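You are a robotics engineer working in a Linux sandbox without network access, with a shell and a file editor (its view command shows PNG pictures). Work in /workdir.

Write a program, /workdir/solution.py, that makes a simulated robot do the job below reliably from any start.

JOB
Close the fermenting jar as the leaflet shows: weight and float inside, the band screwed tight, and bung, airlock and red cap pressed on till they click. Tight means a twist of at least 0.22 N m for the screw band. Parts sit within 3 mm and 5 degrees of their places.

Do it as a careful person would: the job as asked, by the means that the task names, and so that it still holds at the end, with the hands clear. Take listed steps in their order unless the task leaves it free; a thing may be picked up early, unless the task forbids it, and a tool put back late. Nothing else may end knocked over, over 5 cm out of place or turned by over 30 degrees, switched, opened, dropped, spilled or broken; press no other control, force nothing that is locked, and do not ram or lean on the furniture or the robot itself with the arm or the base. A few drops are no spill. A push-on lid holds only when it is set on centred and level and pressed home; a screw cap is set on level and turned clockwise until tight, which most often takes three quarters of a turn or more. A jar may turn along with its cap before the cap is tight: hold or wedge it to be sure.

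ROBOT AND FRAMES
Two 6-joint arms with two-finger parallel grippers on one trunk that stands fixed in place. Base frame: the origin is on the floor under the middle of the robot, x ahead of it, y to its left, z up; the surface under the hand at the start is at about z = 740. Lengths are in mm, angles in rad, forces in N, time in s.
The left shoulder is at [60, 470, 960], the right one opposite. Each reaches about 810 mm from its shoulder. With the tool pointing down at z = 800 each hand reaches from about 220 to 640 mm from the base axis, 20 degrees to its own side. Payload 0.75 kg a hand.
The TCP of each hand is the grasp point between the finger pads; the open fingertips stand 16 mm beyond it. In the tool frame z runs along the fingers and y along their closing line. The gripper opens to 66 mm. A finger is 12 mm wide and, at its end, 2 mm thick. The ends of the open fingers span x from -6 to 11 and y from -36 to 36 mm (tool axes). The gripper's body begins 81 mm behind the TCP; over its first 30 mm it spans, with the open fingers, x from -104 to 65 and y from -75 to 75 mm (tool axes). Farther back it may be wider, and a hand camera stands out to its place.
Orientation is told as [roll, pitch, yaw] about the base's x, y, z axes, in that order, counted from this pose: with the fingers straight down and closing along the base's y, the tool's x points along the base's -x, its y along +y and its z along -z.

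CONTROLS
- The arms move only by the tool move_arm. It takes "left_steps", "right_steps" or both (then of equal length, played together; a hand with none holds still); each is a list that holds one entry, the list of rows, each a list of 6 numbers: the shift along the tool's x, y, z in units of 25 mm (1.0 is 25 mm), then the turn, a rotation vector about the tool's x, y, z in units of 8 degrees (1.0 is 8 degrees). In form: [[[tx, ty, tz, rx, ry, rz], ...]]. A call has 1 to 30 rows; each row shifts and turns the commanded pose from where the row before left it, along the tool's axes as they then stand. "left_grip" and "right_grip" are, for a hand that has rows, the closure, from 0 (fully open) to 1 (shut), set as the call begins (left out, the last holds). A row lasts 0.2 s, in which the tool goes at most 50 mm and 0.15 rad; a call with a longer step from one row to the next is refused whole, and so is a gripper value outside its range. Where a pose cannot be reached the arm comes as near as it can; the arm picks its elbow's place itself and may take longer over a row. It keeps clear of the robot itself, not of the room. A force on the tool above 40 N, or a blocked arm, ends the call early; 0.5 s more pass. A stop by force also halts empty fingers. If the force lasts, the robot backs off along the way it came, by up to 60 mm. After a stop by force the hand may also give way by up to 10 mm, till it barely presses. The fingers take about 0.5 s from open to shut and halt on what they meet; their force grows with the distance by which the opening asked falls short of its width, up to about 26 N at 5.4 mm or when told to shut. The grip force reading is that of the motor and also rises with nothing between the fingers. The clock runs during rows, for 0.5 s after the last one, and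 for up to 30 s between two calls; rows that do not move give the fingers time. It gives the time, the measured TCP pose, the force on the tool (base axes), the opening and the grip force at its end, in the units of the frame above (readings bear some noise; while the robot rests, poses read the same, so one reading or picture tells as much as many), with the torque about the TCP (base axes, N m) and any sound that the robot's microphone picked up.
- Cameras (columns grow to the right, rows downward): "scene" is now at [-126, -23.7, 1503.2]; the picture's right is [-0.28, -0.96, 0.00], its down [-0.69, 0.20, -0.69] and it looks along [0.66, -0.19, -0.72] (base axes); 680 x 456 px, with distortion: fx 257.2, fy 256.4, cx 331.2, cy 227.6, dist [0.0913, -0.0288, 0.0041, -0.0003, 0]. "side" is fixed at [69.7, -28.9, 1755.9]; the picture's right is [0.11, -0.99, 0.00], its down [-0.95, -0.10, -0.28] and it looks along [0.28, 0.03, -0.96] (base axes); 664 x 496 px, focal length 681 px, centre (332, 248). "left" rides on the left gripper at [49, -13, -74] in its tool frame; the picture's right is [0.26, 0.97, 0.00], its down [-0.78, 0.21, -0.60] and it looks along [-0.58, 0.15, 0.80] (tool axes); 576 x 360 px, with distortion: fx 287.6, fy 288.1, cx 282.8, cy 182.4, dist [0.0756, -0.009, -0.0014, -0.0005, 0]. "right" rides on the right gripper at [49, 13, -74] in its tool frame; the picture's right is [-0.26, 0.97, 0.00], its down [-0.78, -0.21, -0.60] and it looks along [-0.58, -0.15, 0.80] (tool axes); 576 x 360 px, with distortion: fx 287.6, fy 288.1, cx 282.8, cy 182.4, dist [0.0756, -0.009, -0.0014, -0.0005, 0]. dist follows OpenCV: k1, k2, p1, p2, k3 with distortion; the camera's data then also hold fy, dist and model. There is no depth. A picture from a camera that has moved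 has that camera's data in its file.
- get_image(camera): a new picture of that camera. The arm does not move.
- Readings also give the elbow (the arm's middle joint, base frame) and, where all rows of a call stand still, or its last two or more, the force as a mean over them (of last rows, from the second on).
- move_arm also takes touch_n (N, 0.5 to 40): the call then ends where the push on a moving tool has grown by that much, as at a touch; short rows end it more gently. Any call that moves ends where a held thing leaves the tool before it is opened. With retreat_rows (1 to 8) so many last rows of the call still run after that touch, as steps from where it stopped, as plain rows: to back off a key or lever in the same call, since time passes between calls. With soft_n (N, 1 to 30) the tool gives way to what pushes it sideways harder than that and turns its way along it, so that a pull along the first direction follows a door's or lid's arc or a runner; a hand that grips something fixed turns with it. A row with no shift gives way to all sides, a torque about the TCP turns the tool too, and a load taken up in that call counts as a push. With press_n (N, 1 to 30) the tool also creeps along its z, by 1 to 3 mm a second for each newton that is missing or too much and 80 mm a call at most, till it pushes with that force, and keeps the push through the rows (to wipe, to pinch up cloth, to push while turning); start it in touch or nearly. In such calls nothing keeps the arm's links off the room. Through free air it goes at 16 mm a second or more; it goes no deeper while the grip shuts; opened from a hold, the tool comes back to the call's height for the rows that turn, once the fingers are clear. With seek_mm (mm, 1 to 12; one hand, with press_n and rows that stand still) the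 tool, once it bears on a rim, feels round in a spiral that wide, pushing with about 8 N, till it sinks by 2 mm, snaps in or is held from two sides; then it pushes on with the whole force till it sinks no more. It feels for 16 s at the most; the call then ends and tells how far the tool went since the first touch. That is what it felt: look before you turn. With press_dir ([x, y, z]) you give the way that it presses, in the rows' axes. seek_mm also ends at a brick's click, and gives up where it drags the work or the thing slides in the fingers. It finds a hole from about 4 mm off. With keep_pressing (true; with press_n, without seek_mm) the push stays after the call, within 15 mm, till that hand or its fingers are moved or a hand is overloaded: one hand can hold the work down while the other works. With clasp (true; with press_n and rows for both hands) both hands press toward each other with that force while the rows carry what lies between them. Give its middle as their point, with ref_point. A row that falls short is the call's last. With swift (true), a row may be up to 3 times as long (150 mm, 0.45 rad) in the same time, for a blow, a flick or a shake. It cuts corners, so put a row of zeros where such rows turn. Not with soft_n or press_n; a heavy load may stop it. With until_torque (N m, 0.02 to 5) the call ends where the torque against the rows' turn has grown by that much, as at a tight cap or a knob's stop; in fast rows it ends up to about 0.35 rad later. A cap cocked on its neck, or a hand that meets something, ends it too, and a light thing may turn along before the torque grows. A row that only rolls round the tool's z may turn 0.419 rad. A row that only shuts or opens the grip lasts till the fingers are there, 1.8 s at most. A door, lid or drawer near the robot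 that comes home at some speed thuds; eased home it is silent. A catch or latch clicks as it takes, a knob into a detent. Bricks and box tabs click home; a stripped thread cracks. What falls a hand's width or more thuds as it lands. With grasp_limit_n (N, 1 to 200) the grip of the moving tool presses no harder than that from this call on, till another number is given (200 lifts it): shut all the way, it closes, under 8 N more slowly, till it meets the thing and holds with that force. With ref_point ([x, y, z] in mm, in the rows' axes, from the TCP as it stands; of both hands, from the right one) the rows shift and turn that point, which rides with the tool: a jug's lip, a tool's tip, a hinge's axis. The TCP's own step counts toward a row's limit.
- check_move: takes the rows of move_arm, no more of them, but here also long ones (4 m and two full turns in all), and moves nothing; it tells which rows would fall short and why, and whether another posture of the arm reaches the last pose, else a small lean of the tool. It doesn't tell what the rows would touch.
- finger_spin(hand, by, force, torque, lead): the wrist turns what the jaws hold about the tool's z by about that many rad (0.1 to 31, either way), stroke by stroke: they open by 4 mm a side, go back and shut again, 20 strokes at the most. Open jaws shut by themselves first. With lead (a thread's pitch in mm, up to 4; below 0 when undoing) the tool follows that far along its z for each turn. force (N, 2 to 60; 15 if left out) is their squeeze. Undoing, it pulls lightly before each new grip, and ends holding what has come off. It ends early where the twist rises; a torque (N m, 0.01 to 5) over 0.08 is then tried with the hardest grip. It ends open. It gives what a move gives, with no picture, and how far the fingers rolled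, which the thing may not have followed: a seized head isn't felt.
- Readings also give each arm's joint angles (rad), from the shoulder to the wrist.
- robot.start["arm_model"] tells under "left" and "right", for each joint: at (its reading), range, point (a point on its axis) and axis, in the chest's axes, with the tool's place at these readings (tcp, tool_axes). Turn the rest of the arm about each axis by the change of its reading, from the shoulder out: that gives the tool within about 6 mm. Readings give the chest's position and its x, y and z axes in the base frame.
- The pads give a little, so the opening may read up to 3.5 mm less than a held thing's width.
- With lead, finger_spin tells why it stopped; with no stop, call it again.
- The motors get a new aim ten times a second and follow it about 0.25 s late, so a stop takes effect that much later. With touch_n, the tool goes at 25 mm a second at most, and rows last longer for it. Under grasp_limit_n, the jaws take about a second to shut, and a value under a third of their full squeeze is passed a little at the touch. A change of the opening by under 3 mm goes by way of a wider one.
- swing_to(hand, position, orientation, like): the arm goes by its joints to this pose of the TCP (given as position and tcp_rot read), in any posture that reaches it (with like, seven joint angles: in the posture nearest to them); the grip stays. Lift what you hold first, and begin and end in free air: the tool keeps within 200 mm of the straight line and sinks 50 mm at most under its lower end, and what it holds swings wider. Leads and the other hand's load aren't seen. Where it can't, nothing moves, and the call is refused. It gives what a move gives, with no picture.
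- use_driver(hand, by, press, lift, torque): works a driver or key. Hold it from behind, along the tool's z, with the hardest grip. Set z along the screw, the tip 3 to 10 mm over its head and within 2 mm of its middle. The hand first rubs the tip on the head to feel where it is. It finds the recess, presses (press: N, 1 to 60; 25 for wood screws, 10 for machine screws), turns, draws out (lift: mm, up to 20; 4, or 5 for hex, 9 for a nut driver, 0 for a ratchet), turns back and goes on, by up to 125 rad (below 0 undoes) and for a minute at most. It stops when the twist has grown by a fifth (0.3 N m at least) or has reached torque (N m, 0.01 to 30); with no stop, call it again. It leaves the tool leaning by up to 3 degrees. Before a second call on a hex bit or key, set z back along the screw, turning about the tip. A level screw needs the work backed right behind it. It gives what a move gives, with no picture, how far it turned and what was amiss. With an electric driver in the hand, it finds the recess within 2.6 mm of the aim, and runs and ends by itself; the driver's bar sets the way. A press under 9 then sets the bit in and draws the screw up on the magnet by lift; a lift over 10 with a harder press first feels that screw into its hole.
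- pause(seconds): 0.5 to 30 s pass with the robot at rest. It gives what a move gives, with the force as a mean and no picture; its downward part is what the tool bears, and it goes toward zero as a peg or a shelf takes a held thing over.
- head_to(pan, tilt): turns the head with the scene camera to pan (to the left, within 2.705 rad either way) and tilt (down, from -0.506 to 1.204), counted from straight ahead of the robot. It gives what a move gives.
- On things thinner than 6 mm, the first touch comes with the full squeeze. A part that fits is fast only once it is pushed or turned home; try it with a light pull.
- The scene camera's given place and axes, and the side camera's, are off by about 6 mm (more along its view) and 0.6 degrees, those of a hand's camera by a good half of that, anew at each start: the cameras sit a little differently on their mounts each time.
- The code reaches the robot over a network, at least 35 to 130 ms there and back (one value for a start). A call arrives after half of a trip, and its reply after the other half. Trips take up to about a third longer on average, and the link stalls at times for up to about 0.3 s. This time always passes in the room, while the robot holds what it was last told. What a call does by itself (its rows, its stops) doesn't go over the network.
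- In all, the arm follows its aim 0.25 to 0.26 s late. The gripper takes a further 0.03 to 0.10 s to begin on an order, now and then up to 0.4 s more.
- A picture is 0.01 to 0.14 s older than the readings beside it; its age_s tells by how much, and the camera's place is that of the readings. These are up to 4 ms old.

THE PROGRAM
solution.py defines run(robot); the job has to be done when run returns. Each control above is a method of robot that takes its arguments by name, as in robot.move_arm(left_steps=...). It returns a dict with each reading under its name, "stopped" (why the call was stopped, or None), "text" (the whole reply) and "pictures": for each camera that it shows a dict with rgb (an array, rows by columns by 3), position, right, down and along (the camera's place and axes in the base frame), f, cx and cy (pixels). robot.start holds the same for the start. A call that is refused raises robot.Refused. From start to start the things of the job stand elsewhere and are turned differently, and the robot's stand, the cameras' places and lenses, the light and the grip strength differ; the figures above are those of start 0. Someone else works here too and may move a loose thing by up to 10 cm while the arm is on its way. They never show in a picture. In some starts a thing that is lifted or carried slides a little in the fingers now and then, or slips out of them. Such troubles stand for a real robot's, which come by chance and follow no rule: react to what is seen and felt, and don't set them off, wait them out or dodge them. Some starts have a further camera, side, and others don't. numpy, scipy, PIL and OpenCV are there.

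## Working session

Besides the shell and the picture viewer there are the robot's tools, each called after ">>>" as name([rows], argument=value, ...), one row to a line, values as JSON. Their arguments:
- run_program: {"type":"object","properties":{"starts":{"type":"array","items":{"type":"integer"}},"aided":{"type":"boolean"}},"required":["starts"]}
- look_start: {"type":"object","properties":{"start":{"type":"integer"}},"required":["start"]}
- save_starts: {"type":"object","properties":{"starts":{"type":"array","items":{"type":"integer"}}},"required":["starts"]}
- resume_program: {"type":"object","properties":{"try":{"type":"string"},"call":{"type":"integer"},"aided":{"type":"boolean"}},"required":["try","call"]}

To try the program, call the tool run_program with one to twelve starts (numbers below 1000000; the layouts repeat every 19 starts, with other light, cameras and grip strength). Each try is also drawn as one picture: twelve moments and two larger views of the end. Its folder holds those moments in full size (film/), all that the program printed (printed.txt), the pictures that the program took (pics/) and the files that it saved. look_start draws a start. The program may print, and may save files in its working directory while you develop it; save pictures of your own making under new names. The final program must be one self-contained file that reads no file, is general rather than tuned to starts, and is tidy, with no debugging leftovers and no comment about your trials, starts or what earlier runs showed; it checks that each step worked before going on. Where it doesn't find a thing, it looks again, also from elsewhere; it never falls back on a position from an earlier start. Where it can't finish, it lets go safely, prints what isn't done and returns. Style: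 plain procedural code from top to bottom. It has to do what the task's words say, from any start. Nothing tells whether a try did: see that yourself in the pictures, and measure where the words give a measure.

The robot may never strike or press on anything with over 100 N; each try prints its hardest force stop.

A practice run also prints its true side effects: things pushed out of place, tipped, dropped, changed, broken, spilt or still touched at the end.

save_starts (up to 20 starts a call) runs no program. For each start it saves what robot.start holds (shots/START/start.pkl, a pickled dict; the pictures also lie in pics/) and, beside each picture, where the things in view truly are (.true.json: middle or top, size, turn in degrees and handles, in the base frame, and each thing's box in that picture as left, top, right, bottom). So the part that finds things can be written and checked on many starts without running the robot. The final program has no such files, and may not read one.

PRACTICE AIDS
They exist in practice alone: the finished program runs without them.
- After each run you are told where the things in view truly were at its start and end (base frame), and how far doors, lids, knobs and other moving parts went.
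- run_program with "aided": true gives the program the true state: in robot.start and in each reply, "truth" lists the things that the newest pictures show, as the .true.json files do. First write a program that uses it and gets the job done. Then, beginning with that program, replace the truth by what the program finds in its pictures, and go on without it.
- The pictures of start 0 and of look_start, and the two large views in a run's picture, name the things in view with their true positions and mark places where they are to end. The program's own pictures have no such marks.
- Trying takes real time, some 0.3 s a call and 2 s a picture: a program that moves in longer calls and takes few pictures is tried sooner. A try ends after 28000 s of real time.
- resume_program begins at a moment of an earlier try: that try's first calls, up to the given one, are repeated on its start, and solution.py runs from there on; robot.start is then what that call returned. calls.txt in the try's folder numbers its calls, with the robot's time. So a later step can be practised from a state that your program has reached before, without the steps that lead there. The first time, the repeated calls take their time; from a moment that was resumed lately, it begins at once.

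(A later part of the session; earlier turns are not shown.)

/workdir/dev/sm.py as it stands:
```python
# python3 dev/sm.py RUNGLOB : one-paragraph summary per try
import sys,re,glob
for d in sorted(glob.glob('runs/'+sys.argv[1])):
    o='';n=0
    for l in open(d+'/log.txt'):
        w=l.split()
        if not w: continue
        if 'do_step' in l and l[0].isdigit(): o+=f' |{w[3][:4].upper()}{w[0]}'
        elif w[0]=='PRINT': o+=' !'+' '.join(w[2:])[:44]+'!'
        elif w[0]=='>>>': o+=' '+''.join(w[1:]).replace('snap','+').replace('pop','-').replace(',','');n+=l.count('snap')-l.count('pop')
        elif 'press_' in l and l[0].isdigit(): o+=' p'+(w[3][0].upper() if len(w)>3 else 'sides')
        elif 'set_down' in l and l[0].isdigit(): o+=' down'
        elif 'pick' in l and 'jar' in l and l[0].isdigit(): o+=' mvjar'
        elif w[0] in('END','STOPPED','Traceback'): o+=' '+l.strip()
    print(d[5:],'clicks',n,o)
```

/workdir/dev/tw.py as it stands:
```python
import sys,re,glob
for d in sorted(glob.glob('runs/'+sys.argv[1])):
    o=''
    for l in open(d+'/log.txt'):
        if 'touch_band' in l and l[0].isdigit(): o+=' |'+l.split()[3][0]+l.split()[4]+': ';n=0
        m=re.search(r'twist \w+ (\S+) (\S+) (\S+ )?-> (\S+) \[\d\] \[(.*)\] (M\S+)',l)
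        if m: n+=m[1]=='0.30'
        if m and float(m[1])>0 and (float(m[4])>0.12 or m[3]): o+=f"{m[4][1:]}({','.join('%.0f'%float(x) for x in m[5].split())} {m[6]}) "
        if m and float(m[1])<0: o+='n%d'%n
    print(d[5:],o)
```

```bash
cd /workdir && cat src/80_work.py
```

```text
# ---------------------------------------------------------------- handling the parts

def lower(hand, target, ref=TIP, step=4.0, patience=2, **options):
    """Feel the way down. Ends at a sound or where the hand is held up; tells how much is left."""
    stalls, heard = 0, sounds()
    for _ in range(30):
        before = where(hand, ref)
        miss = target - before
        if miss[2] > -0.8 or stalls >= patience or sounds() != heard:
            break
        miss[2] = max(miss[2], -step) + stalls * max(miss[2], -step / 2)
        nudge(hand, miss, ref, learn=False, **options)
        stalls = stalls + 1 if before[2] - where(hand, ref)[2] < 0.4 else 0
    return where(hand, ref)[2] - target[2]


def stand_off(hand, point, lean, roll=0.0):
    """From here the hand's camera has a clear view of the point."""
    camera = forward(hand, inverse(hand, point, lean, roll))[1] @ (arms[hand]["mount"]["place"] * [1, 0, 1] - TIP)
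    return point + at_height(0.43 * camera, 30)


def measure(views, guesses):
    """Note where a thing is, from guesses that are nearly right."""
    part = recognise(views, guesses)
    if part["match"] < 0.35:
        lose(part["name"])
    things[part["name"]] = part
    return part


def inspect(hand, name, lean, roll=0.0):
    """Look at a thing from close by, with the hand turned as for picking it up."""
    part, top = things[name], bulk(things[name])[0]
    make_way(hand, top)
    spot = stand_off(hand, top, lean, roll) - 60 * ahead(hand, top) * (name == "jar")
    spot[2] = max(spot[2], TABLE_Z + 12 + hurdle(np.array([spot, top]), 55, name).max())
    jar = things["jar"]["foot"]
    beside_jar = name != "jar" and not on_jar(part) and apart(spot, jar) < 115
    if beside_jar:
        spot += (115 - apart(spot, jar)) * unit(at_height(spot - jar, 0))
    travel(hand, spot, lean, roll, opening=FULL_OPENING)
    guesses = [body(name, part["foot"], part["axis"])]
    if toppled(part):
        middle = part["foot"] + np.mean(girth(name)) * part["axis"]
        guesses += [each for fallen in (False, True) for each in postures(name, at_height(middle, ground(middle)), fallen)]
    views = [look(hand)]
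    measure(views, guesses)
    if name == "jar" and fitted():
        things[name] = fit(views, search(views, stack(), 6), len(stack()))[0]


def pick(hand, name, lean, roll=0.0):
    """Bring the fingers over the thing, take a last look at it, go down round it and shut them."""
    part, (_, width, opening, squeeze) = things[name], GRASP[name]
    beyond = 6 * np.sin(lean) * ahead(hand, part["foot"]) - 3 * np.cos(lean) * UP
    above = at_height(grasp_point(part) + beyond, bulk(part)[0][2] + 10 + 25 * abs(np.sin(lean) * np.sin(roll)))
    if where(hand)[2] > above[2] + 28:
        move(hand, at_height(above, where(hand)[2]), lean, roll, opening=opening)
    move(hand, above + 4 * UP, lean, roll, opening=opening)
    if name != "jar":
        settle(hand, above, within=1.5)
        part = measure([look(hand)], [part])
    tip = grasp_point(part) + beyond
    tip[2] = max(tip[2], ground(tip) + 6)
    settle(hand, at_height(tip, above[2]), within=0.6 if opening - width < 8 else 1.2)
    if lower(hand, tip, step=9) > 3 + 2 * toppled(part) or abs(grip(hand, 0, squeeze) - width) > 4:
        missed_grasps.append((name, hand, lean))
        grip(hand, opening)
        rise(hand, 25)
        lose(name)
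    keep_load(hand, part)
    if toppled(part):
        gripped = arms[hand]["load"]
        gripped.update(foot=gripped["foot"] * [1, 0, 1], axis=unit(gripped["axis"] * [1, 0, 1]))


def check_hold(hand):
    name = held(hand)
    if name and reading(hand, "grip_width") < GRASP[name][1] - 7:
        things[name] = body(name, at_height(where(hand), ground(where(hand))))
        arms[hand]["load"] = None
        lose(name)


def let_go(hand):
    """Open the fingers and lift them clear of the thing."""
    part = things[held(hand)] = load(hand)
    grip(hand, GRASP[part["name"]][2])
    arms[hand]["load"] = None
    rise(hand, bulk(part)[0][2] - where(hand)[2] + (32 if part["name"] == "weight" else 18))


def set_down(hand):
    """Put what the hand holds on a free spot."""
    check_hold(hand)
    foot, lean, roll = free_spot(hand)
    make_way(hand, foot)
    travel(hand, foot + 30 * UP, lean, roll, arms[hand]["load"]["foot"])
    check_hold(hand)
    left = lower(hand, foot - UP, arms[hand]["load"]["foot"])
    keep_load(hand, dict(load(hand), foot=load(hand)["foot"] - (left - 1) * UP))
    let_go(hand)


def fetch(name):
    """Pick a part up so that it can be held upright, and give the hand that has it."""
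    for _ in range(7):
        hand, lean, roll = best_way(name)
        expected = things[name]["axis"]
        inspect(hand, name, lean, roll)
        if things[name]["axis"] @ expected > np.cos(0.15):
            pick(hand, name, lean, roll)
            rise(hand, 25)
            check_hold(hand)
            if upright(hand, 0)[0] < FLATTEST_LEAN + 0.1 and (name in SLENDER or not toppled(things[name])):
                return hand
            set_down(hand)
    raise RuntimeError(f"the {name} could not be taken upright")


def arrange_jar():
    """If need be, carry the jar, just clear of the table, to where the hands can do the remaining steps."""
    if not loose() or ("band" in done and "screwing" not in done):
        return
    route, hand, lean = best_place()
    if hand is None:
        return
    park(OTHER[hand])
    inspect(hand, "jar", lean)
    pick(hand, "jar", lean)
    hold = at_height(where(hand) - things["jar"]["foot"], where(hand)[2])
    nudge(hand, 12 * UP)
    for place in route:
        check_hold(hand)
        move(hand, hold + at_height(place, 12), lean, step=14)
    lower(hand, hold + at_height(route[-1], -1), step=5)
    let_go(hand)
    things["jar"] = body("jar", at_height(route[-1], TABLE_Z))


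def seat_of(name, parts):
    support = parts[SEAT[name][0]]
    if name == "float":
        return support["foot"] + size("airlock")[1] * support["axis"] - SEAT[name][2] * UP
    return support["foot"] + (level(name) - level(support["name"])) * support["axis"]


def upright(hand, to_go):
    """Lean and roll at which the part in the hand stands upright once it is lowered that far."""
    x, y, z = arms[hand]["load"]["axis"]
    lean = np.arctan2(np.hypot(x, y), -z) + 0.7 * to_go / apart(where(hand), SHOULDER[hand])
    return lean, float(np.clip(np.arctan2(y, -x), -0.4, 0.4))


def take_aim(hand, name):
    """Measure the part in the hand and its seat; gives the seat and the part's foot in tool axes.
    A tall part may have swung or slid far between the fingers."""
    check_hold(hand)
    part, tip, tall = load(hand), where(hand), size(name)[1] > 40
    swings = [turn(angle * pose(hand)[1][:, 1]) for angle in (0, -0.14, 0.14)[:1 + 2 * tall]]
    slides = np.arange(0, size(name)[1] - GRASP[name][0], 13)
    parts = observe(hand, [dict(part, foot=tip + each @ (part["foot"] - slide * UP - tip), axis=each @ part["axis"])
                           for each in swings for slide in slides])
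    if parts[name]["match"] < 0.35:
        raise RuntimeError(f"the {name} has shifted in the fingers")
    keep_load(hand, parts[name])
    return seat_of(name, parts), arms[hand]["load"]["foot"]


def bring_over(hand, name):
    """Carry the part to over its seat, with the other hand watching."""
    entrance = things["jar"]["foot"] + (level(name) + SEAT[name][2]) * UP
    if apart(where(OTHER[hand]), entrance) < 150:
        watch(OTHER[hand])
    travel(hand, stand_off(hand, entrance, LEANS[0]), *upright(hand, 0), ref=arms[hand]["load"]["foot"])
    watch(OTHER[hand])
    return take_aim(hand, name)


def insert(hand, name):
    """Line the part up just over its seat and lower it till it has entered; gives seat and foot."""
    entry = SEAT[name][2]
    seat, ref = bring_over(hand, name)
    if name == "airlock":
        grip(hand, 0, 1.5 * LIGHT_SQUEEZE)
    for _ in range(7):
        if apart(where(hand, ref), seat) > 6 or load(hand)["axis"][2] < np.cos(0.045):
            move(hand, seat + (entry + 16) * UP, *upright(hand, min(entry, 12) + 16), ref, step=15)
            settle(hand, seat + (entry + 9) * UP, ref, within=2.5)
        settle(hand, seat + (entry + 4) * UP, ref, within=1.0)
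        seat, ref = take_aim(hand, name)
        if apart(where(hand, ref), seat) < 4 and load(hand)["axis"][2] > np.cos(0.06):
            settle(hand, seat + (entry + 3) * UP, ref, within=0.6)
            if lower(hand, seat + (entry - 6) * UP, ref, step=3.5) < 2.8:
                return seat, ref
            nudge(hand, 4 * UP, ref, learn=False)
    raise RuntimeError(f"the {name} could not be brought into its seat")


def seated(name, lift=0.0):
    """A guess at the part in its place."""
    foot = things["jar"]["foot"] + (level(name) + lift) * UP
    return body(name, foot, slack=(3.0, 3.0, {"bung": 0.005, "airlock": 0.05}.get(name, 0.02)))


def observe_seated(hand, name):
    """Measure the jar with a part that was let go on it."""
    parts = observe(hand, [seated(name), dict(seated(name), foot=things[name]["foot"])])
    if parts[name]["match"] < 0.35 and name != "band":
        if name in done:
            done.remove(name)
        lose(name)
    things[name] = parts[name]
    return parts


def is_seated(hand, name):
    """Look whether a part that was let go on the jar sits in its place, or only waits for its click."""
    watch(hand, 75, [name])
    watch(OTHER[hand])
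    parts = observe_seated(hand, name)
    miss = parts[name]["foot"] - seat_of(name, parts)
    return (np.hypot(*miss[:2]) < (1.8 if name == "weight" else 4) and parts[name]["axis"][2] > np.cos(0.085)
            and abs(miss[2]) < (6 if name in ("bung", "airlock") else 2.8))


def put_on(name):
    """Fetch a part and set it in its place; gives the hand that did it."""
    if neighbour := in_the_way(name):
        set_down(fetch(neighbour))
    hand = fetch(name)
    seat, ref = insert(hand, name)
    if lower(hand, seat + RELEASE[name] * UP, ref, step=8 if name in ("weight", "float") else 3.5) > 4:
        rise(hand, 25)
        raise RuntimeError(f"the {name} was held up in its seat")
    if name == "weight":
        settle(hand, seat + RELEASE[name] * UP, ref, within=0.7)
    let_go(hand)
    return hand


def fit_part(name):
    """Bring a part to its place, unless it is there already, and see that it sits."""
    if on_jar(things[name]) and is_seated(best_way(name)[0], name):
        return
    caught = name == "float" and on_jar(things[name]) and things[name]["foot"][2] < stack_top(fitted()) - 30
    if not is_seated(free_float() if caught else put_on(name), name):
        raise RuntimeError(f"the {name} does not sit in its place")


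def touch_band(hand, roll):
    """Set the fingertips on the band's top, with the tool on the band's axis."""
    watch(OTHER[hand], 235)
    top = things["jar"]["foot"] + (level("band") + size("band")[1]) * UP
    travel(hand, top + 28 * UP, 0.0, attitude(hand)[1], ON_AXIS, opening=50)
    move(hand, top + 24 * UP, 0.0, roll, ON_AXIS)
    band = observe(hand, [body("band", top - (size("band")[1] + 2) * UP)])["band"]
    top = band["foot"] + size("band")[1] * UP
    move(hand, top + 12 * UP, 0.0, roll, ON_AXIS)
    settle(hand, top + 5 * UP, ON_AXIS, within=0.6)
    if not 1 < lower(hand, top - 4 * UP, ON_AXIS, step=3, patience=3) < 7:
        raise RuntimeError("the fingertips did not come to rest on the band")


def twist(hand, q, angle, push):
    """Turn the tool on clockwise from the joints q while it pushes down; gives the torque in N m.
    The tool then gives way to its tipping moment, so that both fingertips come to bear."""
    q[5] += SIDE[hand] * angle
    aim = aim_for(hand, q, push=push)
    if not play(hand, [aim] * 3):
        raise RuntimeError(f"the {hand} arm was stopped at the band")
    torque = reading(hand, "wrist_torque")
    rates = np.array([row_between(hand, q, q + step) for step in np.eye(6) * 1e-5]).T / 1e-5
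    q += np.linalg.solve(rates, np.eye(6)[3]) * 0.05 * (torque @ pose(hand)[1][:, 0])
    strain = SIDE[hand] * (aim[5] - joints(hand)[5]) * STIFFNESS[5] / 1000
    return (strain + torque[2]) / 2


def stroke(hand, roll, idle):
    """Turn the band from that roll of the tool on, and tighten it once it is snug. Tells whether
    it is tight. The list idle gathers the torques of the freely running band."""
    touch_band(hand, roll)
    q, tight = planar(hand, where(hand, ON_AXIS), ON_AXIS), 0
    for push in (11, 20, 22):
        twist(hand, q, 0.0, push)
    for _ in np.arange(roll, 2.1, 0.3):
        torque = twist(hand, q, 0.3, 22)
        if torque > np.median(idle) + SNUG:
            for _ in range(8):
                tight += tight < 2 and twist(hand, q, 0.06, 29) > np.median(idle) + TIGHT
            break
        idle.append(torque)
    twist(hand, q, -0.03, 22)
    twist(hand, q, 0.0, 0)
    rise(hand, 30)
    return tight == 2


def screw_band():
    """Turn the band with the fingertips on its top, till it is tight. Their push holds the jar against the table."""
    hand = max(SIDE, key=lambda each: screwing_ease(each, things["jar"]["foot"]))
    idle = [0.1] * 3
    if not any(stroke(hand, roll, idle) for roll in (-2.9, -2.9, -0.9, -0.4)):
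        raise RuntimeError("the band did not come tight")
    done.append("screwing")
    if not is_seated(hand, "band"):
        done.remove("screwing")
        raise RuntimeError("the band is not screwed down")


def pressing_hand(z, lean):
    jar = things["jar"]["foot"]
    return max(SIDE, key=lambda hand: min(spare_reach(hand, jar, z, lean), 60) - apart(jar, SHOULDER[hand]) / 100)


def press_bung():
    """Take the bung by its sides, under the airlock, and push it down till it clicks."""
    height, width, opening, _ = GRASP["bung"]
    lean, clicks = 1.1, link["clicks"]
    tip = things["jar"]["foot"] + (level("bung") + height + 2) * UP
    hand = pressing_hand(tip[2], lean)
    back = 10 * UP - 60 * ahead(hand, tip)
    watch(OTHER[hand])
    travel(hand, at_height(tip + back, stack_top(fitted()) + 20), 0.8, opening=FULL_OPENING)
    move(hand, tip + back, lean)
    bung = observe(hand)["bung"]
    tip = bung["foot"] + (height + 2.5) * UP + 4 * ahead(hand, tip)
    move(hand, tip + UP, lean, step=15, opening=opening)
    settle(hand, tip, within=0.6)
    link["bung in doubt"] = False
    if abs(grip(hand, 0, LIGHT_SQUEEZE) - width) < 4 and link["clicks"] == clicks:
        lower(hand, where(hand) - 12 * UP, step=2.5, patience=4)
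    grip(hand, FULL_OPENING)
    move(hand, tip + back, lean, learn=False)
    move(hand, at_height(tip + back, stack_top(fitted()) + 20), 0.8)


def hover(name):
    """Bring the fingertips of a hand just over the top of a part on the jar; gives that hand and top."""
    jar, height = things["jar"]["foot"], stack_top(fitted())
    hand = pressing_hand(height + 20, LEANS[0])
    lean = next((each for each in LEANS if spare_reach(hand, jar, height + 20, each) > 25), LEANS[-1])
    watch(OTHER[hand])
    travel(hand, stand_off(hand, at_height(jar, height), lean), lean, opening=FULL_OPENING)
    part = observe_seated(hand, name)[name]
    top = part["foot"] + size(name)[1] * part["axis"]
    move(hand, top + 18 * UP, lean, ref=HEEL, opening=CLICKING.get(name, 4.0))
    for gap in (13, 9, 6):
        settle(hand, top + gap * UP, HEEL, within=0.2 * gap)
    return hand, top


def free_float():
    """Push a float that has caught on the airlock's rim inward and down; gives the hand that did it."""
    hand, top = hover("float")
    nudge(hand, 4 * unit(at_height(things["jar"]["foot"] - top, 0)) - 9 * UP, HEEL, learn=False)
    rise(hand, 25)
    return hand


def press_top(name):
    """Tap the part's top with the fingertips, a little harder each time. Tells whether it made a sound."""
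    before = sounds()
    hand, top = hover(name)
    for depth in (*np.arange(-2.8, 3, 0.7), *range(3, 12)):
        if sounds() != before:
            break
        settle(hand, top + 6 * UP, HEEL, within=0.7 if name == "airlock" else 1.2)
        start = planar(hand, where(hand, HEEL), HEEL)
        down = start + np.eye(6)[1] * (top[2] - depth - where(hand, HEEL)[2]) / levers(hand, start, HEEL)[2, 1]
        drive(hand, [start, (start + down) / 2, down - np.eye(6)[1] * 1e-4, down, start], learn=False)
    rise(hand, 25)
    return sounds() != before


def secure():
    """Press until each clicking part that is fitted has clicked. What pops loose is the bung, as a rule."""
    wanted = [name for name in CLICKING if name in done]
    for _ in range(8):
        if link["clicks"] - link["pops"] >= len(wanted):
            return
        if link["bung in doubt"] and len(wanted) > 1:
            press_bung()
        else:
            link["bung in doubt"] = False
            if not press_top(wanted[-1]):
                link["bung in doubt"] = True
    raise RuntimeError(f"not all of these have clicked: {', '.join(wanted)}")
```

```bash
cd /workdir && timeout 560 python3 dev/pl.py 2>&1 | tail -25; cat mk.sh; cat dev/wrap.py
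```

```text
0 [335 107]~0>[308  84]l0.5 we r0.35 li r0.5 ba l0.5(fl12) bu r0.5 ai l0.5 fl r0.5 ca r0.6  1.1s
1 [531 176]~30>[316 164]l0.5 we l0.25 li l0.5 ba l0.5(fl11) bu r0.7 ai l0.5 fl l0.5 ca l0.8  1.2s
2 [481  71]~0>[428  76]l0.5 we l0.25 li r0.6 ba r0.5(fl6) bu r0.6 ai l0.5 fl l0.5 ca r0.7  1.1s
3 [375 161]~0>[348  92]l0.5 we l0.35 li r0.5 ba r0.4(fl9) bu l0.5 ai r0.6 fl l0.7 ca r0.6  1.2s
4 [337  65]~0>[337  65]NoneNone we r0.35(fl14) li r0.4 ba r0.4 bu r0.5 ai r0.6 fl r0.6 ca r0.4  1.2s
5 [434 244]~30>[332  68]l0.5 we r0.35 li r0.5 ba r0.3(fl12) bu r0.7 ai l0.5(ja14) fl r0.5 ca r0.6  1.2s
6 [432  89]~0>[380  68]l0.5 we l0.45 li r0.5 ba r0.4(fl8) bu r0.5 ai r0.5 fl l0.7 ca r0.5  1.2s
7 [467 195]~0>[332 188]l0.5 we l0.15 li l0.3 ba l0.4 bu l0.5 ai r0.9 fl l0.5 ca l0.6  1.1s
8 [403 103]~0>[403 103]NoneNone we l0.25 li r0.6 ba l0.5 bu r0.6 ai r0.7 fl l0.5 ca l0.8  1.1s
9 [357  11]~0>[364  36]l0.5 we r0.25 li r0.5 ba r0.4(fl11) bu r0.4(fl12) ai r0.4 fl r0.5 ca r0.6  1.1s
10 [479 200]~0>[388  92]l0.5 we l0.25 li r0.6 ba l0.5(fl12) bu r0.5(ai12) ai r0.6 fl l0.5 ca r0.7  1.3s
11 [396 228]~0>[324 100]l0.5 we l0.45 li r0.5 ba r0.4(fl14) bu r0.5 ai r0.5 fl l0.7 ca r0.6  1.2s
12 [440  88]~0>[404  60]l0.5 we l0.25 li r0.5 ba r0.4(fl11) bu r0.5 ai r0.7 fl l0.6 ca r0.6  1.1s
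13 [395 173]~0>[324 124]l0.5 we l0.15 li l0.5 ba r0.5(fl13) bu l0.5 ai r0.6 fl l0.5 ca r0.7  1.1s
14 [377  96]~0>[332 100]l0.5 we l0.45 li r0.5 ba r0.4(fl9) bu r0.5 ai r0.5 fl r0.7 ca r0.6  1.1s
15 [415 115]~0>[396  84]l0.5 we l0.25 li r0.5 ba l0.6(fl6) bu l0.6 ai r0.6 fl l0.5 ca r0.6  1.1s
16 [495  36]~30>[364  84]l0.5 we r0.45 li r0.5 ba l0.5(fl12) bu r0.5 ai r0.5 fl l0.5 ca r0.6  1.2s
17 [408 171]~0>[332 116]l0.5 we l0.15 li r0.5 ba r0.5(fl13) bu r0.4(ai-5)BLOCK ai r0.7(ja9)J109 fl l0.5 ca r0.7  1.1s
18 [534 166]~30>[412  60]l0.5 we r0.45 li r0.5 ba r0.5(fl15) bu l0.8J107 ai r0.6 fl r0.8 ca r0.6  1.2s
#!/bin/bash
cd /workdir; cat src/*.py "$@" > solution.py; python3 -c "import ast;ast.parse(open('solution.py').read())"; grep -n "^ *while " solution.py; wc -l solution.py


# ======================= dev wrapper
import pickle, time, traceback, faulthandler
T0=time.time();LIMIT=3000;_WD=open('watchdog.txt','w')
def _dog():
    faulthandler.dump_traceback_later(240,exit=True,file=_WD)
    if time.time()-T0>LIMIT: raise SystemExit('dev time limit')
np.set_printoptions(precision=1,suppress=True,linewidth=200)
REC=[];TRUTH={};DRV=[]
def log(*a):
    with open('log.txt','a') as f: _print(*a,file=f)
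def _note(r):
    for t in r.get('truth') or []:
        if t['name'].split()[0] in('fermenting','pickling','airlock','screw','rubber'): TRUTH[t['name'].split()[-1]]=t
    if r.get('heard'): log('   >>>',r['heard'])
    if r.get('stopped'): log('   STOPPED',r['stopped'])
    ex=[l for l in r['text'].split('\n') if not l.startswith(('left_','right_','chest','head','clock','heard')) and 'pictures' not in r]
    if ex and 'left_position' in r: log('   TEXT',ex)
    return r
class _R:
    def __init__(s,r): s.r=r;s.start=r.start;s.Refused=r.Refused;s.n=0;_note(r.start)
    def __getattr__(s,k):
        def f(**a):
            _dog();s.n+=1;r=_note(getattr(s.r,k)(**a))
            if k=='get_image':
                c=a['camera'];REC.append(dict(n=s.n,cam=c,tag=TAG[-1],pic={k:v for k,v in r['pictures'][c].items() if k!='rgb'},last={k:v for k,v in link['reply'].items() if k not in('pictures','text','truth')},truth=dict(TRUTH),state=pickle.loads(pickle.dumps((arms,board,things,done)))))
            return r
        return f
TAG=['']
_drive=drive
def drive(hand,path,*a,**k):
    q0=joints(hand);L=arms[hand]['lead'].copy();_drive(hand,path,*a,**k);DRV.append((hand,q0,np.array(path)[1:][-2:],L,joints(hand),k,TAG[-1]))
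HT=dict(jar=135,weight=26,lid=18,band=18,bung=24,airlock=76,float=41,cap=12)
def tfoot(n): t=TRUTH[n];return np.array([*t['centre'][:2],t['foot_top_z'][0]])
def clock(): return '%.0f'%link['reply']['clock']
def _short(x):
    if isinstance(x,dict): return x.get('name','{}')
    if isinstance(x,(tuple,list)): return '('+' '.join(_short(y) for y in x[:4])+')'
    if isinstance(x,(float,np.floating)): return '%.2f'%x
    return str(x)
def _trace(name,enter=False):
    f=globals().get(name)
    if f is None: return
    def g(*a,**k):
        if enter: TAG.append(name+' '+' '.join(x for x in a if isinstance(x,str)));log(clock(),'#%d'%link['robot'].n,name,*map(_short,a))
        n0=link['robot'].n
        try: r=f(*a,**k)
        finally:
            if enter: TAG.pop()
        if not enter: log('     ',name,*[_short(x) for x in a if not isinstance(x,np.ndarray)],'->',_short(r),'[%d]'%(link['robot'].n-n0),*([reading(a[0],'wrist_force')] if name in('lower','twist') else []),*(['M%.2f'%(reading(a[0],'wrist_torque')@pose(a[0])[1][:,0])] if name=='twist' else []))
        return r
    globals()[name]=g
for _n in 'survey arrange_jar do_step inspect pick bring_over is_seated touch_band set_down let_go take_stock press_bung press_top insert'.split(): _trace(_n,True)
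for _n in 'lower settle grip twist best_place'.split(): _trace(_n)
_observe=observe
def observe(hand,extra=(),*a,**k):
    P=_observe(hand,extra,*a,**k);n=list(P)[-1];s=SEAT[n][0] if n in SEAT else n
    o='   obs#%d '%link['robot'].n+' '.join('%s%.0f'%(m[:2],p['match']*100) for m,p in P.items())
    mid=lambda m:P[m]['foot']+P[m]['axis']*HT[m]/2*[1,1,0]
    o+=f" {n}-{s} {mid(n)-mid(s)} tilt {np.degrees(P[n]['axis'][:2])}"
    if n in TRUTH and s in TRUTH: o+=f" TRUE {tfoot(n)-tfoot(s)} tilt {TRUTH[n]['tilt']} abs err {mid(s)-tfoot(s)}"
    log(o);return P
_find=find
def _say(p,n): return 'None' if not p else f"{p['foot']} ax {np.round(p['axis'],2).tolist()} m {p['match']:.2f} c {p.get('colour',0):.2f} mid {p['foot']+HT[n]/2*p['axis']}"
def _tr(n): return f"TRUE {TRUTH[n]['centre']} t{TRUTH[n]['tilt']}" if n in TRUTH else ''
def find(views,name):
    k=name in things;p=_find(views,name)
    if k or not p: log('   find',name,_say(p,name),_tr(name))
    return p
_inspect=inspect
def inspect(hand,name,*a):
    _inspect(hand,name,*a);log('   saw',_say(things[name],name),_tr(name))
_measure=measure
def measure(views,guesses):
    p=_measure(views,guesses)
    if TAG[-1].startswith('pick'):
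        a=ahead(views[0]['hand'],p['foot']);d=p['foot']-guesses[0]['foot'];log('   again',p['name'],np.array([d@a,d@np.cross(UP,a),d[2]]),'m %.2f'%p['match'],'err',p['foot']-tfoot(p['name']) if p['name'] in TRUTH else '')
    return p
_print=print
def print(*a): _print(*a);log('PRINT',*a)
_run=run
def run(robot):
    _dog()
    try: _run(_R(robot))
    except BaseException: log(traceback.format_exc())
    finally: log('END',clock(),'real %.0f'%(time.time()-T0));faulthandler.cancel_dump_traceback_later();pickle.dump((REC,DRV),open('rec.pkl','wb'))
def picture(c): return link['robot'].get_image(camera=c)['pictures'][c]
```

>>> run_program(starts=[214,207,239,246,301,302,303,304,305,306,307,308], aided=true)

```text
start 214: the program ran to its end; ended at 738 s after 510 calls; force stops 0; side effects: none; picture: runs/050_start214/film.png
truly, at the start (base frame, mm): fermenting jar middle [434.0, 244.0, 807.0], turned 171.0 degrees; pickling weight middle [345.0, -95.0, 771.0], turned -89.0 degrees; airlock lid middle [425.0, -93.0, 767.0], turned -89.0 degrees; airlock float middle [341.0, -155.0, 779.0], turned -89.0 degrees; screw band middle [422.0, -178.0, 767.0], turned -89.0 degrees; rubber bung middle [291.0, -12.0, 752.0], turned -144.0 degrees; airlock middle [436.0, 142.0, 778.0], turned 38.0 degrees; airlock cap middle [349.0, -268.0, 764.0], turned -89.0 degrees; airlock parts board middle [387.0, -179.0, 749.0], turned -89.0 degrees; fermenting jar leaflet middle [667.0, 113.0, 873.0], turned -107.0 degrees
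truly, at the end (base frame, mm): fermenting jar middle [411.0, 60.0, 807.0], turned 148.0 degrees; pickling weight middle [410.0, 60.0, 852.0], turned -90.0 degrees; airlock lid middle [411.0, 60.0, 878.0], turned -85.0 degrees; airlock float middle [409.0, 61.0, 937.0], turned -69.0 degrees; screw band middle [411.0, 60.0, 871.0], turned -173.0 degrees; rubber bung middle [411.0, 60.0, 887.0], turned -147.0 degrees; airlock middle [411.0, 60.0, 925.0], turned 26.0 degrees; airlock cap middle [411.0, 59.0, 962.0], turned -71.0 degrees; airlock parts board middle [387.0, -179.0, 749.0], turned -89.0 degrees; shipping label middle [495.0, 720.0, 815.0], turned -90.0 degrees; label feeder middle [521.0, 720.0, 777.0], turned -90.0 degrees
Trouble: the jar is not where it should be

start 207: the program ran to its end; ended at 689 s after 477 calls; force stops 0; side effects: none; picture: runs/050_start207/film.png
truly, at the start (base frame, mm): fermenting jar middle [408.0, 171.0, 807.0], turned -108.0 degrees; pickling weight middle [360.0, -33.0, 771.0], turned -101.0 degrees; airlock lid middle [438.0, -48.0, 767.0], turned -101.0 degrees; airlock float middle [344.0, -91.0, 779.0], turned -101.0 degrees; screw band middle [418.0, -131.0, 767.0], turned -101.0 degrees; rubber bung middle [439.0, 58.0, 752.0], turned -165.0 degrees; airlock middle [385.0, 45.0, 778.0], turned -65.0 degrees; airlock cap middle [328.0, -203.0, 764.0], turned -101.0 degrees; airlock parts board middle [383.0, -124.0, 749.0], turned -101.0 degrees; fermenting jar leaflet middle [657.0, 163.0, 873.0], turned -92.0 degrees
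truly, at the end (base frame, mm): fermenting jar middle [341.0, 109.0, 807.0], turned -146.0 degrees; pickling weight middle [340.0, 109.0, 852.0], turned -117.0 degrees; airlock lid middle [341.0, 109.0, 878.0], turned -109.0 degrees; airlock float middle [341.0, 107.0, 937.0], turned -92.0 degrees; screw band middle [341.0, 109.0, 871.0], turned 159.0 degrees; rubber bung middle [341.0, 109.0, 887.0], turned -154.0 degrees; airlock middle [341.0, 109.0, 925.0], turned -69.0 degrees; airlock cap middle [341.0, 110.0, 962.0], turned -81.0 degrees; airlock parts board middle [383.0, -124.0, 749.0], turned -101.0 degrees; shipping label middle [495.0, 770.0, 815.0], turned -90.0 degrees

start 239: the program ran to its end; ended at 711 s after 485 calls; force stops 0; side effects: none; picture: runs/050_start239/film.png
truly, at the start (base frame, mm): fermenting jar middle [396.0, 228.0, 807.0], turned -142.0 degrees; pickling weight middle [305.0, -115.0, 771.0], turned -80.0 degrees; airlock lid middle [384.0, -101.0, 767.0], turned -80.0 degrees; airlock float middle [311.0, -175.0, 779.0], turned -80.0 degrees; screw band middle [395.0, -185.0, 767.0], turned -80.0 degrees; rubber bung middle [292.0, -9.0, 752.0], turned -149.0 degrees; airlock middle [420.0, -2.0, 778.0], turned -173.0 degrees; airlock cap middle [337.0, -285.0, 764.0], turned -80.0 degrees; airlock parts board middle [360.0, -192.0, 749.0], turned -80.0 degrees; fermenting jar leaflet middle [620.0, 142.0, 873.0], turned -81.0 degrees
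truly, at the end (base frame, mm): fermenting jar middle [321.0, 102.0, 807.0], turned -171.0 degrees; pickling weight middle [321.0, 102.0, 852.0], turned -75.0 degrees; airlock lid middle [321.0, 102.0, 878.0], turned -73.0 degrees; airlock float middle [322.0, 102.0, 937.0], turned -66.0 degrees; screw band middle [321.0, 102.0, 871.0], turned -163.0 degrees; rubber bung middle [321.0, 102.0, 887.0], turned -145.0 degrees; airlock middle [321.0, 102.0, 925.0], turned -161.0 degrees; airlock cap middle [321.0, 102.0, 962.0], turned -48.0 degrees; airlock parts board middle [360.0, -192.0, 749.0], turned -80.0 degrees; shipping label middle [445.0, 720.0, 815.0], turned -90.0 degrees; label feeder middle [471.0, 720.0, 777.0], turned -90.0 degrees
Trouble: the float is not where it should be

start 246: the program ran to its end; ended at 662 s after 458 calls; force stops 0; side effects: none; picture: runs/050_start246/film.png
truly, at the start (base frame, mm): fermenting jar middle [534.0, 166.0, 807.0], turned -126.0 degrees; pickling weight middle [386.0, -43.0, 771.0], turned -110.0 degrees; airlock lid middle [461.0, -70.0, 767.0], turned -110.0 degrees; airlock float middle [361.0, -98.0, 779.0], turned -110.0 degrees; screw band middle [428.0, -149.0, 767.0], turned -110.0 degrees; rubber bung middle [390.0, 125.0, 752.0], turned 153.0 degrees; airlock middle [570.0, -42.0, 778.0], turned 43.0 degrees; airlock cap middle [327.0, -206.0, 764.0], turned -110.0 degrees; airlock parts board middle [395.0, -137.0, 749.0], turned -110.0 degrees
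truly, at the end (base frame, mm): fermenting jar middle [410.0, 57.0, 807.0], turned -155.0 degrees; pickling weight middle [409.0, 56.0, 852.0], turned -116.0 degrees; airlock lid middle [410.0, 57.0, 878.0], turned -109.0 degrees; airlock float middle [409.0, 56.0, 937.0], turned -104.0 degrees; screw band middle [410.0, 57.0, 871.0], turned 159.0 degrees; rubber bung middle [410.0, 57.0, 887.0], turned 150.0 degrees; airlock middle [410.0, 57.0, 925.0], turned 61.0 degrees; airlock cap middle [410.0, 57.0, 962.0], turned -98.0 degrees; airlock parts board middle [395.0, -137.0, 749.0], turned -110.0 degrees; shipping label middle [545.0, 720.0, 815.0], turned -90.0 degrees

start 301: the program ran to its end; ended at 651 s after 427 calls; force stops 0; side effects: none; picture: runs/050_start301/film.png
truly, at the start (base frame, mm): fermenting jar middle [495.0, 36.0, 807.0], turned -127.0 degrees; pickling weight middle [290.0, -18.0, 771.0], turned -90.0 degrees; airlock lid middle [370.0, -18.0, 767.0], turned -90.0 degrees; airlock float middle [284.0, -78.0, 779.0], turned -90.0 degrees; screw band middle [364.0, -103.0, 767.0], turned -90.0 degrees; rubber bung middle [479.0, -71.0, 752.0], turned 22.0 degrees; airlock middle [360.0, -388.0, 778.0], turned -85.0 degrees; airlock cap middle [289.0, -191.0, 764.0], turned -90.0 degrees; airlock parts board middle [329.0, -103.0, 749.0], turned -90.0 degrees; fermenting jar leaflet middle [700.0, 206.0, 873.0], turned -77.0 degrees
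truly, at the end (base frame, mm): fermenting jar middle [362.0, 89.0, 807.0], turned -140.0 degrees; pickling weight middle [361.0, 88.0, 852.0], turned -98.0 degrees; airlock lid middle [362.0, 89.0, 878.0], turned -92.0 degrees; airlock float middle [362.0, 88.0, 937.0], turned -73.0 degrees; screw band middle [362.0, 89.0, 871.0], turned 175.0 degrees; rubber bung middle [362.0, 89.0, 887.0], turned 39.0 degrees; airlock middle [362.0, 89.0, 925.0], turned -39.0 degrees; airlock cap middle [362.0, 89.0, 962.0], turned -79.0 degrees; shipping label middle [495.0, 720.0, 815.0], turned -90.0 degrees; label feeder middle [521.0, 720.0, 777.0], turned -90.0 degrees; airlock parts board middle [329.0, -103.0, 749.0], turned -90.0 degrees

start 302: the program ran to its end; ended at 684 s after 481 calls; force stops 0; side effects: none; picture: runs/050_start302/film.png
truly, at the start (base frame, mm): fermenting jar middle [408.0, 171.0, 807.0], turned -108.0 degrees; pickling weight middle [360.0, -33.0, 771.0], turned -101.0 degrees; airlock lid middle [438.0, -48.0, 767.0], turned -101.0 degrees; airlock float middle [344.0, -91.0, 779.0], turned -101.0 degrees; screw band middle [418.0, -131.0, 767.0], turned -101.0 degrees; rubber bung middle [439.0, 58.0, 752.0], turned -165.0 degrees; airlock middle [385.0, 45.0, 778.0], turned -65.0 degrees; airlock cap middle [328.0, -203.0, 764.0], turned -101.0 degrees; airlock parts board middle [383.0, -124.0, 749.0], turned -101.0 degrees; fermenting jar leaflet middle [657.0, 163.0, 873.0], turned -92.0 degrees
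truly, at the end (base frame, mm): fermenting jar middle [358.0, 126.0, 807.0], turned -138.0 degrees; pickling weight middle [358.0, 126.0, 852.0], turned -114.0 degrees; airlock lid middle [358.0, 125.0, 878.0], turned -107.0 degrees; airlock float middle [358.0, 125.0, 937.0], turned -87.0 degrees; screw band middle [358.0, 126.0, 871.0], turned 154.0 degrees; rubber bung middle [358.0, 125.0, 887.0], turned -154.0 degrees; airlock middle [358.0, 125.0, 925.0], turned -68.0 degrees; airlock cap middle [358.0, 125.0, 962.0], turned -82.0 degrees; airlock parts board middle [383.0, -124.0, 749.0], turned -101.0 degrees; shipping label middle [495.0, 770.0, 815.0], turned -90.0 degrees

start 303: the program ran to its end; ended at 648 s after 465 calls; force stops 0; side effects: none; picture: runs/050_start303/film.png
truly, at the start (base frame, mm): fermenting jar middle [534.0, 166.0, 807.0], turned -126.0 degrees; pickling weight middle [386.0, -43.0, 771.0], turned -110.0 degrees; airlock lid middle [461.0, -70.0, 767.0], turned -110.0 degrees; airlock float middle [361.0, -98.0, 779.0], turned -110.0 degrees; screw band middle [428.0, -149.0, 767.0], turned -110.0 degrees; rubber bung middle [390.0, 125.0, 752.0], turned 153.0 degrees; airlock middle [570.0, -42.0, 778.0], turned 43.0 degrees; airlock cap middle [327.0, -206.0, 764.0], turned -110.0 degrees; airlock parts board middle [395.0, -137.0, 749.0], turned -110.0 degrees
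truly, at the end (base frame, mm): fermenting jar middle [409.0, 63.0, 807.0], turned -157.0 degrees; pickling weight middle [408.0, 63.0, 852.0], turned -118.0 degrees; airlock lid middle [409.0, 63.0, 878.0], turned -112.0 degrees; airlock float middle [408.0, 61.0, 937.0], turned -110.0 degrees; screw band middle [409.0, 63.0, 871.0], turned 157.0 degrees; rubber bung middle [409.0, 63.0, 887.0], turned 150.0 degrees; airlock middle [409.0, 63.0, 925.0], turned 61.0 degrees; airlock cap middle [409.0, 63.0, 962.0], turned -98.0 degrees; airlock parts board middle [395.0, -137.0, 749.0], turned -110.0 degrees; shipping label middle [545.0, 720.0, 815.0], turned -90.0 degrees

start 304: the program ran to its end; ended at 645 s after 455 calls; force stops 0; side effects: none; picture: runs/050_start304/film.png
truly, at the start (base frame, mm): fermenting jar middle [335.0, 107.0, 807.0], turned -3.0 degrees; pickling weight middle [290.0, -25.0, 771.0], turned -90.0 degrees; airlock lid middle [370.0, -25.0, 767.0], turned -90.0 degrees; airlock float middle [285.0, -85.0, 779.0], turned -90.0 degrees; screw band middle [365.0, -110.0, 767.0], turned -90.0 degrees; rubber bung middle [288.0, -264.0, 752.0], turned 42.0 degrees; airlock middle [438.0, 141.0, 778.0], turned -114.0 degrees; airlock cap middle [290.0, -198.0, 764.0], turned -90.0 degrees; airlock parts board middle [330.0, -110.0, 749.0], turned -90.0 degrees; fermenting jar leaflet middle [638.0, 130.0, 873.0], turned -93.0 degrees
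truly, at the end (base frame, mm): fermenting jar middle [311.0, 81.0, 807.0], turned -18.0 degrees; pickling weight middle [312.0, 81.0, 852.0], turned -96.0 degrees; airlock lid middle [311.0, 80.0, 878.0], turned -95.0 degrees; airlock float middle [312.0, 81.0, 937.0], turned -80.0 degrees; screw band middle [311.0, 81.0, 871.0], turned 168.0 degrees; rubber bung middle [311.0, 80.0, 887.0], turned 64.0 degrees; airlock middle [311.0, 80.0, 925.0], turned -131.0 degrees; airlock cap middle [311.0, 81.0, 962.0], turned -74.0 degrees; shipping label middle [445.0, 770.0, 815.0], turned -90.0 degrees; airlock parts board middle [330.0, -110.0, 749.0], turned -90.0 degrees

start 305: the program ran to its end; ended at 655 s after 437 calls; force stops 0; side effects: none; picture: runs/050_start305/film.png
truly, at the start (base frame, mm): fermenting jar middle [531.0, 176.0, 807.0], turned -137.0 degrees; pickling weight middle [313.0, -14.0, 771.0], turned -84.0 degrees; airlock lid middle [392.0, -6.0, 767.0], turned -84.0 degrees; airlock float middle [313.0, -74.0, 779.0], turned -84.0 degrees; screw band middle [396.0, -91.0, 767.0], turned -84.0 degrees; rubber bung middle [448.0, 117.0, 752.0], turned -72.0 degrees; airlock middle [546.0, 42.0, 778.0], turned -83.0 degrees; airlock cap middle [330.0, -186.0, 764.0], turned -84.0 degrees; airlock parts board middle [361.0, -95.0, 749.0], turned -84.0 degrees
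truly, at the end (base frame, mm): fermenting jar middle [333.0, 168.0, 807.0], turned -177.0 degrees; pickling weight middle [333.0, 167.0, 852.0], turned -94.0 degrees; airlock lid middle [333.0, 168.0, 878.0], turned -102.0 degrees; airlock float middle [332.0, 167.0, 937.0], turned -63.0 degrees; screw band middle [333.0, 168.0, 871.0], turned 165.0 degrees; rubber bung middle [333.0, 168.0, 887.0], turned -60.0 degrees; airlock middle [333.0, 168.0, 925.0], turned -87.0 degrees; airlock cap middle [333.0, 168.0, 962.0], turned -64.0 degrees

start 306: the program ran to its end; ended at 625 s after 437 calls; force stops 0; side effects: none; picture: runs/050_start306/film.png
truly, at the start (base frame, mm): fermenting jar middle [481.0, 71.0, 807.0], turned -60.0 degrees; pickling weight middle [331.0, -68.0, 771.0], turned -84.0 degrees; airlock lid middle [411.0, -60.0, 767.0], turned -84.0 degrees; airlock float middle [332.0, -128.0, 779.0], turned -84.0 degrees; screw band middle [414.0, -145.0, 767.0], turned -84.0 degrees; rubber bung middle [380.0, -377.0, 752.0], turned -175.0 degrees; airlock middle [365.0, 135.0, 778.0], turned -109.0 degrees; airlock cap middle [349.0, -240.0, 764.0], turned -84.0 degrees; airlock parts board middle [379.0, -148.0, 749.0], turned -84.0 degrees; fermenting jar leaflet middle [703.0, 247.0, 873.0], turned -103.0 degrees
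truly, at the end (base frame, mm): fermenting jar middle [437.0, 76.0, 807.0], turned -90.0 degrees; pickling weight middle [437.0, 76.0, 852.0], turned -94.0 degrees; airlock lid middle [437.0, 76.0, 878.0], turned -104.0 degrees; airlock float middle [438.0, 76.0, 937.0], turned -66.0 degrees; screw band middle [437.0, 76.0, 871.0], turned 167.0 degrees; rubber bung middle [437.0, 76.0, 887.0], turned -137.0 degrees; airlock middle [437.0, 76.0, 925.0], turned -108.0 degrees; airlock cap middle [438.0, 76.0, 962.0], turned -67.0 degrees; airlock parts board middle [379.0, -148.0, 749.0], turned -84.0 degrees; shipping label middle [545.0, 720.0, 815.0], turned -90.0 degrees

start 307: the program ran to its end; ended at 828 s after 601 calls; force stops 0; side effects: none; picture: runs/050_start307/film.png
truly, at the start (base frame, mm): fermenting jar middle [375.0, 161.0, 807.0], turned -109.0 degrees; pickling weight middle [335.0, -96.0, 771.0], turned -85.0 degrees; airlock lid middle [415.0, -89.0, 767.0], turned -85.0 degrees; airlock float middle [335.0, -156.0, 779.0], turned -85.0 degrees; screw band middle [416.0, -175.0, 767.0], turned -85.0 degrees; rubber bung middle [542.0, 115.0, 752.0], turned -8.0 degrees; airlock middle [574.0, -27.0, 778.0], turned -31.0 degrees; airlock cap middle [349.0, -268.0, 764.0], turned -85.0 degrees; airlock parts board middle [381.0, -177.0, 749.0], turned -85.0 degrees; fermenting jar leaflet middle [732.0, 143.0, 873.0], turned -97.0 degrees
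truly, at the end (base frame, mm): fermenting jar middle [351.0, 95.0, 807.0], turned -134.0 degrees; pickling weight middle [351.0, 95.0, 852.0], turned -97.0 degrees; airlock lid middle [351.0, 94.0, 878.0], turned -92.0 degrees; airlock float middle [350.0, 96.0, 937.0], turned -71.0 degrees; screw band middle [351.0, 95.0, 871.0], turned 167.0 degrees; rubber bung middle [351.0, 94.0, 887.0], turned -28.0 degrees; airlock middle [351.0, 94.0, 925.0], turned -11.0 degrees; airlock cap middle [351.0, 94.0, 962.0], turned -60.0 degrees; airlock parts board middle [381.0, -177.0, 749.0], turned -85.0 degrees; shipping label middle [545.0, 720.0, 815.0], turned -90.0 degrees
Trouble: the jar is not where it should be
Trouble: the cap could not be brought into its seat

start 308: the program ran to its end; ended at 579 s after 414 calls; force stops 0; side effects: none; picture: runs/050_start308/film.png
truly, at the start (base frame, mm): fermenting jar middle [337.0, 65.0, 807.0], turned 28.0 degrees; pickling weight middle [311.0, -224.0, 771.0], turned -82.0 degrees; airlock lid middle [390.0, -212.0, 767.0], turned -82.0 degrees; airlock float middle [314.0, -284.0, 779.0], turned -82.0 degrees; screw band middle [397.0, -297.0, 767.0], turned -82.0 degrees; rubber bung middle [482.0, -122.0, 752.0], turned -21.0 degrees; airlock middle [403.0, -34.0, 778.0], turned -53.0 degrees; airlock cap middle [335.0, -395.0, 764.0], turned -82.0 degrees; airlock parts board middle [362.0, -302.0, 749.0], turned -82.0 degrees; fermenting jar leaflet middle [704.0, 10.0, 873.0], turned -91.0 degrees
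truly, at the end (base frame, mm): fermenting jar middle [339.0, 66.0, 807.0], turned 22.0 degrees; pickling weight middle [339.0, 67.0, 852.0], turned -71.0 degrees; airlock lid middle [339.0, 66.0, 878.0], turned -61.0 degrees; airlock float middle [340.0, 65.0, 937.0], turned -56.0 degrees; screw band middle [339.0, 66.0, 871.0], turned -165.0 degrees; rubber bung middle [339.0, 66.0, 887.0], turned -4.0 degrees; airlock middle [339.0, 66.0, 925.0], turned -42.0 degrees; airlock cap middle [339.0, 66.0, 962.0], turned -35.0 degrees; airlock parts board middle [362.0, -302.0, 749.0], turned -82.0 degrees; shipping label middle [495.0, 620.0, 815.0], turned -90.0 degrees; label feeder middle [521.0, 620.0, 777.0], turned -90.0 degrees
```

```bash
cd /workdir && cp -r src src_050 && python3 dev/sm.py '050*'; python3 dev/tw.py '050*' | cut -c1-200 | head -40
```

```text
050_start207 clicks 3  |CALI0 |JAR'51 mvjar |WEIG93 |LID144 |BAND187 |SCRE225 |BUNG342 down pB + |AIRL476 pA + |FLOA568 |CAP619 pC + END 689 real 1009
050_start214 clicks 3  |CALI0 |JAR'52 !the jar is not where it should be! mvjar |JAR'116 |WEIG116 |LID175 |BAND212 |SCRE254 |BUNG372 pB + |AIRL442 pA + |FLOA556 |CAP610 - psides + pC + END 738 real 1070
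050_start239 clicks 3  |CALI0 |JAR'51 mvjar |WEIG105 |LID158 |BAND192 |SCRE240 |BUNG354 pB + |AIRL430 pA + |FLOA509 !the float is not where it should be! |FLOA572 |CAP631 pC + END 711 real 1088
050_start246 clicks 3  |CALI0 |JAR'53 mvjar |WEIG97 |LID157 |BAND205 |SCRE248 |BUNG371 pB + |AIRL448 pA + |FLOA540 |CAP592 pC + END 662 real 1018
050_start301 clicks 3  |CALI0 |JAR'54 mvjar |WEIG94 |LID152 |BAND190 |SCRE242 |BUNG361 pB + |AIRL433 pA + |FLOA518 |CAP569 pC + END 651 real 949
050_start302 clicks 3  |CALI0 |JAR'50 mvjar |WEIG87 |LID147 |BAND185 |SCRE255 |BUNG368 down pB + |AIRL482 pA + |FLOA561 |CAP609 pC + END 684 real 1062
050_start303 clicks 3  |CALI0 |JAR'51 mvjar |WEIG97 |LID157 |BAND194 |SCRE235 |BUNG348 pB + |AIRL419 pA + |FLOA518 |CAP575 pC + END 648 real 1008
050_start304 clicks 3  |CALI0 |JAR'52 mvjar |WEIG90 |LID157 |BAND201 |SCRE251 |BUNG365 pB + |AIRL437 pA + |FLOA529 |CAP577 pC + END 645 real 969
050_start305 clicks 3  |CALI0 |JAR'53 mvjar |WEIG98 |LID152 |BAND198 |SCRE256 |BUNG366 pB + |AIRL432 pA + |FLOA524 |CAP584 pC + END 655 real 964
050_start306 clicks 3  |CALI0 |JAR'51 mvjar |WEIG90 |LID137 |BAND185 |SCRE227 |BUNG342 pB + |AIRL413 pA + |FLOA493 |CAP547 pC + END 625 real 926
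050_start307 clicks 3  |CALI0 |JAR'51 !the jar is not where it should be! |JAR'79 |WEIG79 |LID148 |BAND191 |SCRE238 |BUNG371 pB + |AIRL429 pA + |FLOA513 |CAP570 - !the cap could not be brought into its seat! down |CAP714 psides + pC + END 828 real 1264
050_start308 clicks 3  |CALI0 |JAR'49 |WEIG49 |LID115 |BAND147 |SCRE194 |BUNG309 pB + |AIRL371 pA + |FLOA458 |CAP508 pC + END 579 real 877
050_start207  |l-2.90: n17 |l-2.90: .25(-2,4,19 M-0.40) .34(2,0,27 M-0.36) .26(4,-3,29 M-0.24) .46(2,1,26 M0.01) .48(-0,4,24 M-0.29) n11
050_start214  |l-2.90: n17 |l-2.90: .32(-5,6,19 M-0.08) .45(-4,4,26 M-0.08) .50(-4,5,26 M-0.08) n10
050_start239  |l-2.90: n17 |l-2.90: .35(-4,5,19 M-0.10) .42(0,0,28 M-0.00) .48(-3,3,27 M-0.40) n10
050_start246  |l-2.90: n17 |l-2.90: .31(4,-2,22 M-0.09) .48(3,-4,29 M-0.09) .48(8,-8,32 M0.02) n10
050_start301  |l-2.90: n17 |l-2.90: .17(-4,5,18 M-0.35) .40(-1,1,26 M-0.22) .46(-0,1,26 M-0.22) n10
050_start302  |l-2.90: n17 |l-2.90: .13(-5,5,18 M-0.31) .25(0,3,20 M-0.29) .39(3,-2,28 M0.04) .36(-5,6,25 M-0.47) n11
050_start303  |l-2.90: n17 |l-2.90: .24(1,-2,23 M-0.11) .35(-1,3,29 M-0.20) .43(-0,-2,31 M-0.20) .48(2,-1,30 M-0.05) n10
050_start304  |l-2.90: n17 |l-2.90: .24(-2,3,20 M0.09) .40(-3,4,24 M-0.24) .39(-5,5,22 M-0.24) n10
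050_start305  |l-2.90: n17 |l-2.90: .14(-3,3,20 M0.47) .14(1,-0,23 M0.16) .29(-2,4,21 M-0.29) .45(1,-0,29 M-0.16) .46(3,-1,29 M-0.08) n11
050_start306  |l-2.90: n17 |l-2.90: .13(-0,2,23 M0.03) .35(-4,4,17 M-0.03) .46(4,-4,29 M0.01) .49(-3,3,26 M-0.21) n11
050_start307  |l-2.90: n17 |l-2.90: .13(4,-6,22 M0.24) .20(-1,4,22 M-0.33) .27(-2,5,28 M-0.16) .32(-1,4,29 M-0.29) .29(-4,8,27 M-0.36) .36(1,3,28 M-0.26) .36(4,-2,29 M-0.27) n11
050_start308  |l-2.90: n17 |l-2.90: .30(1,-3,21 M-0.18) .44(5,-9,29 M0.00) .46(0,-2,27 M-0.14) n11
```

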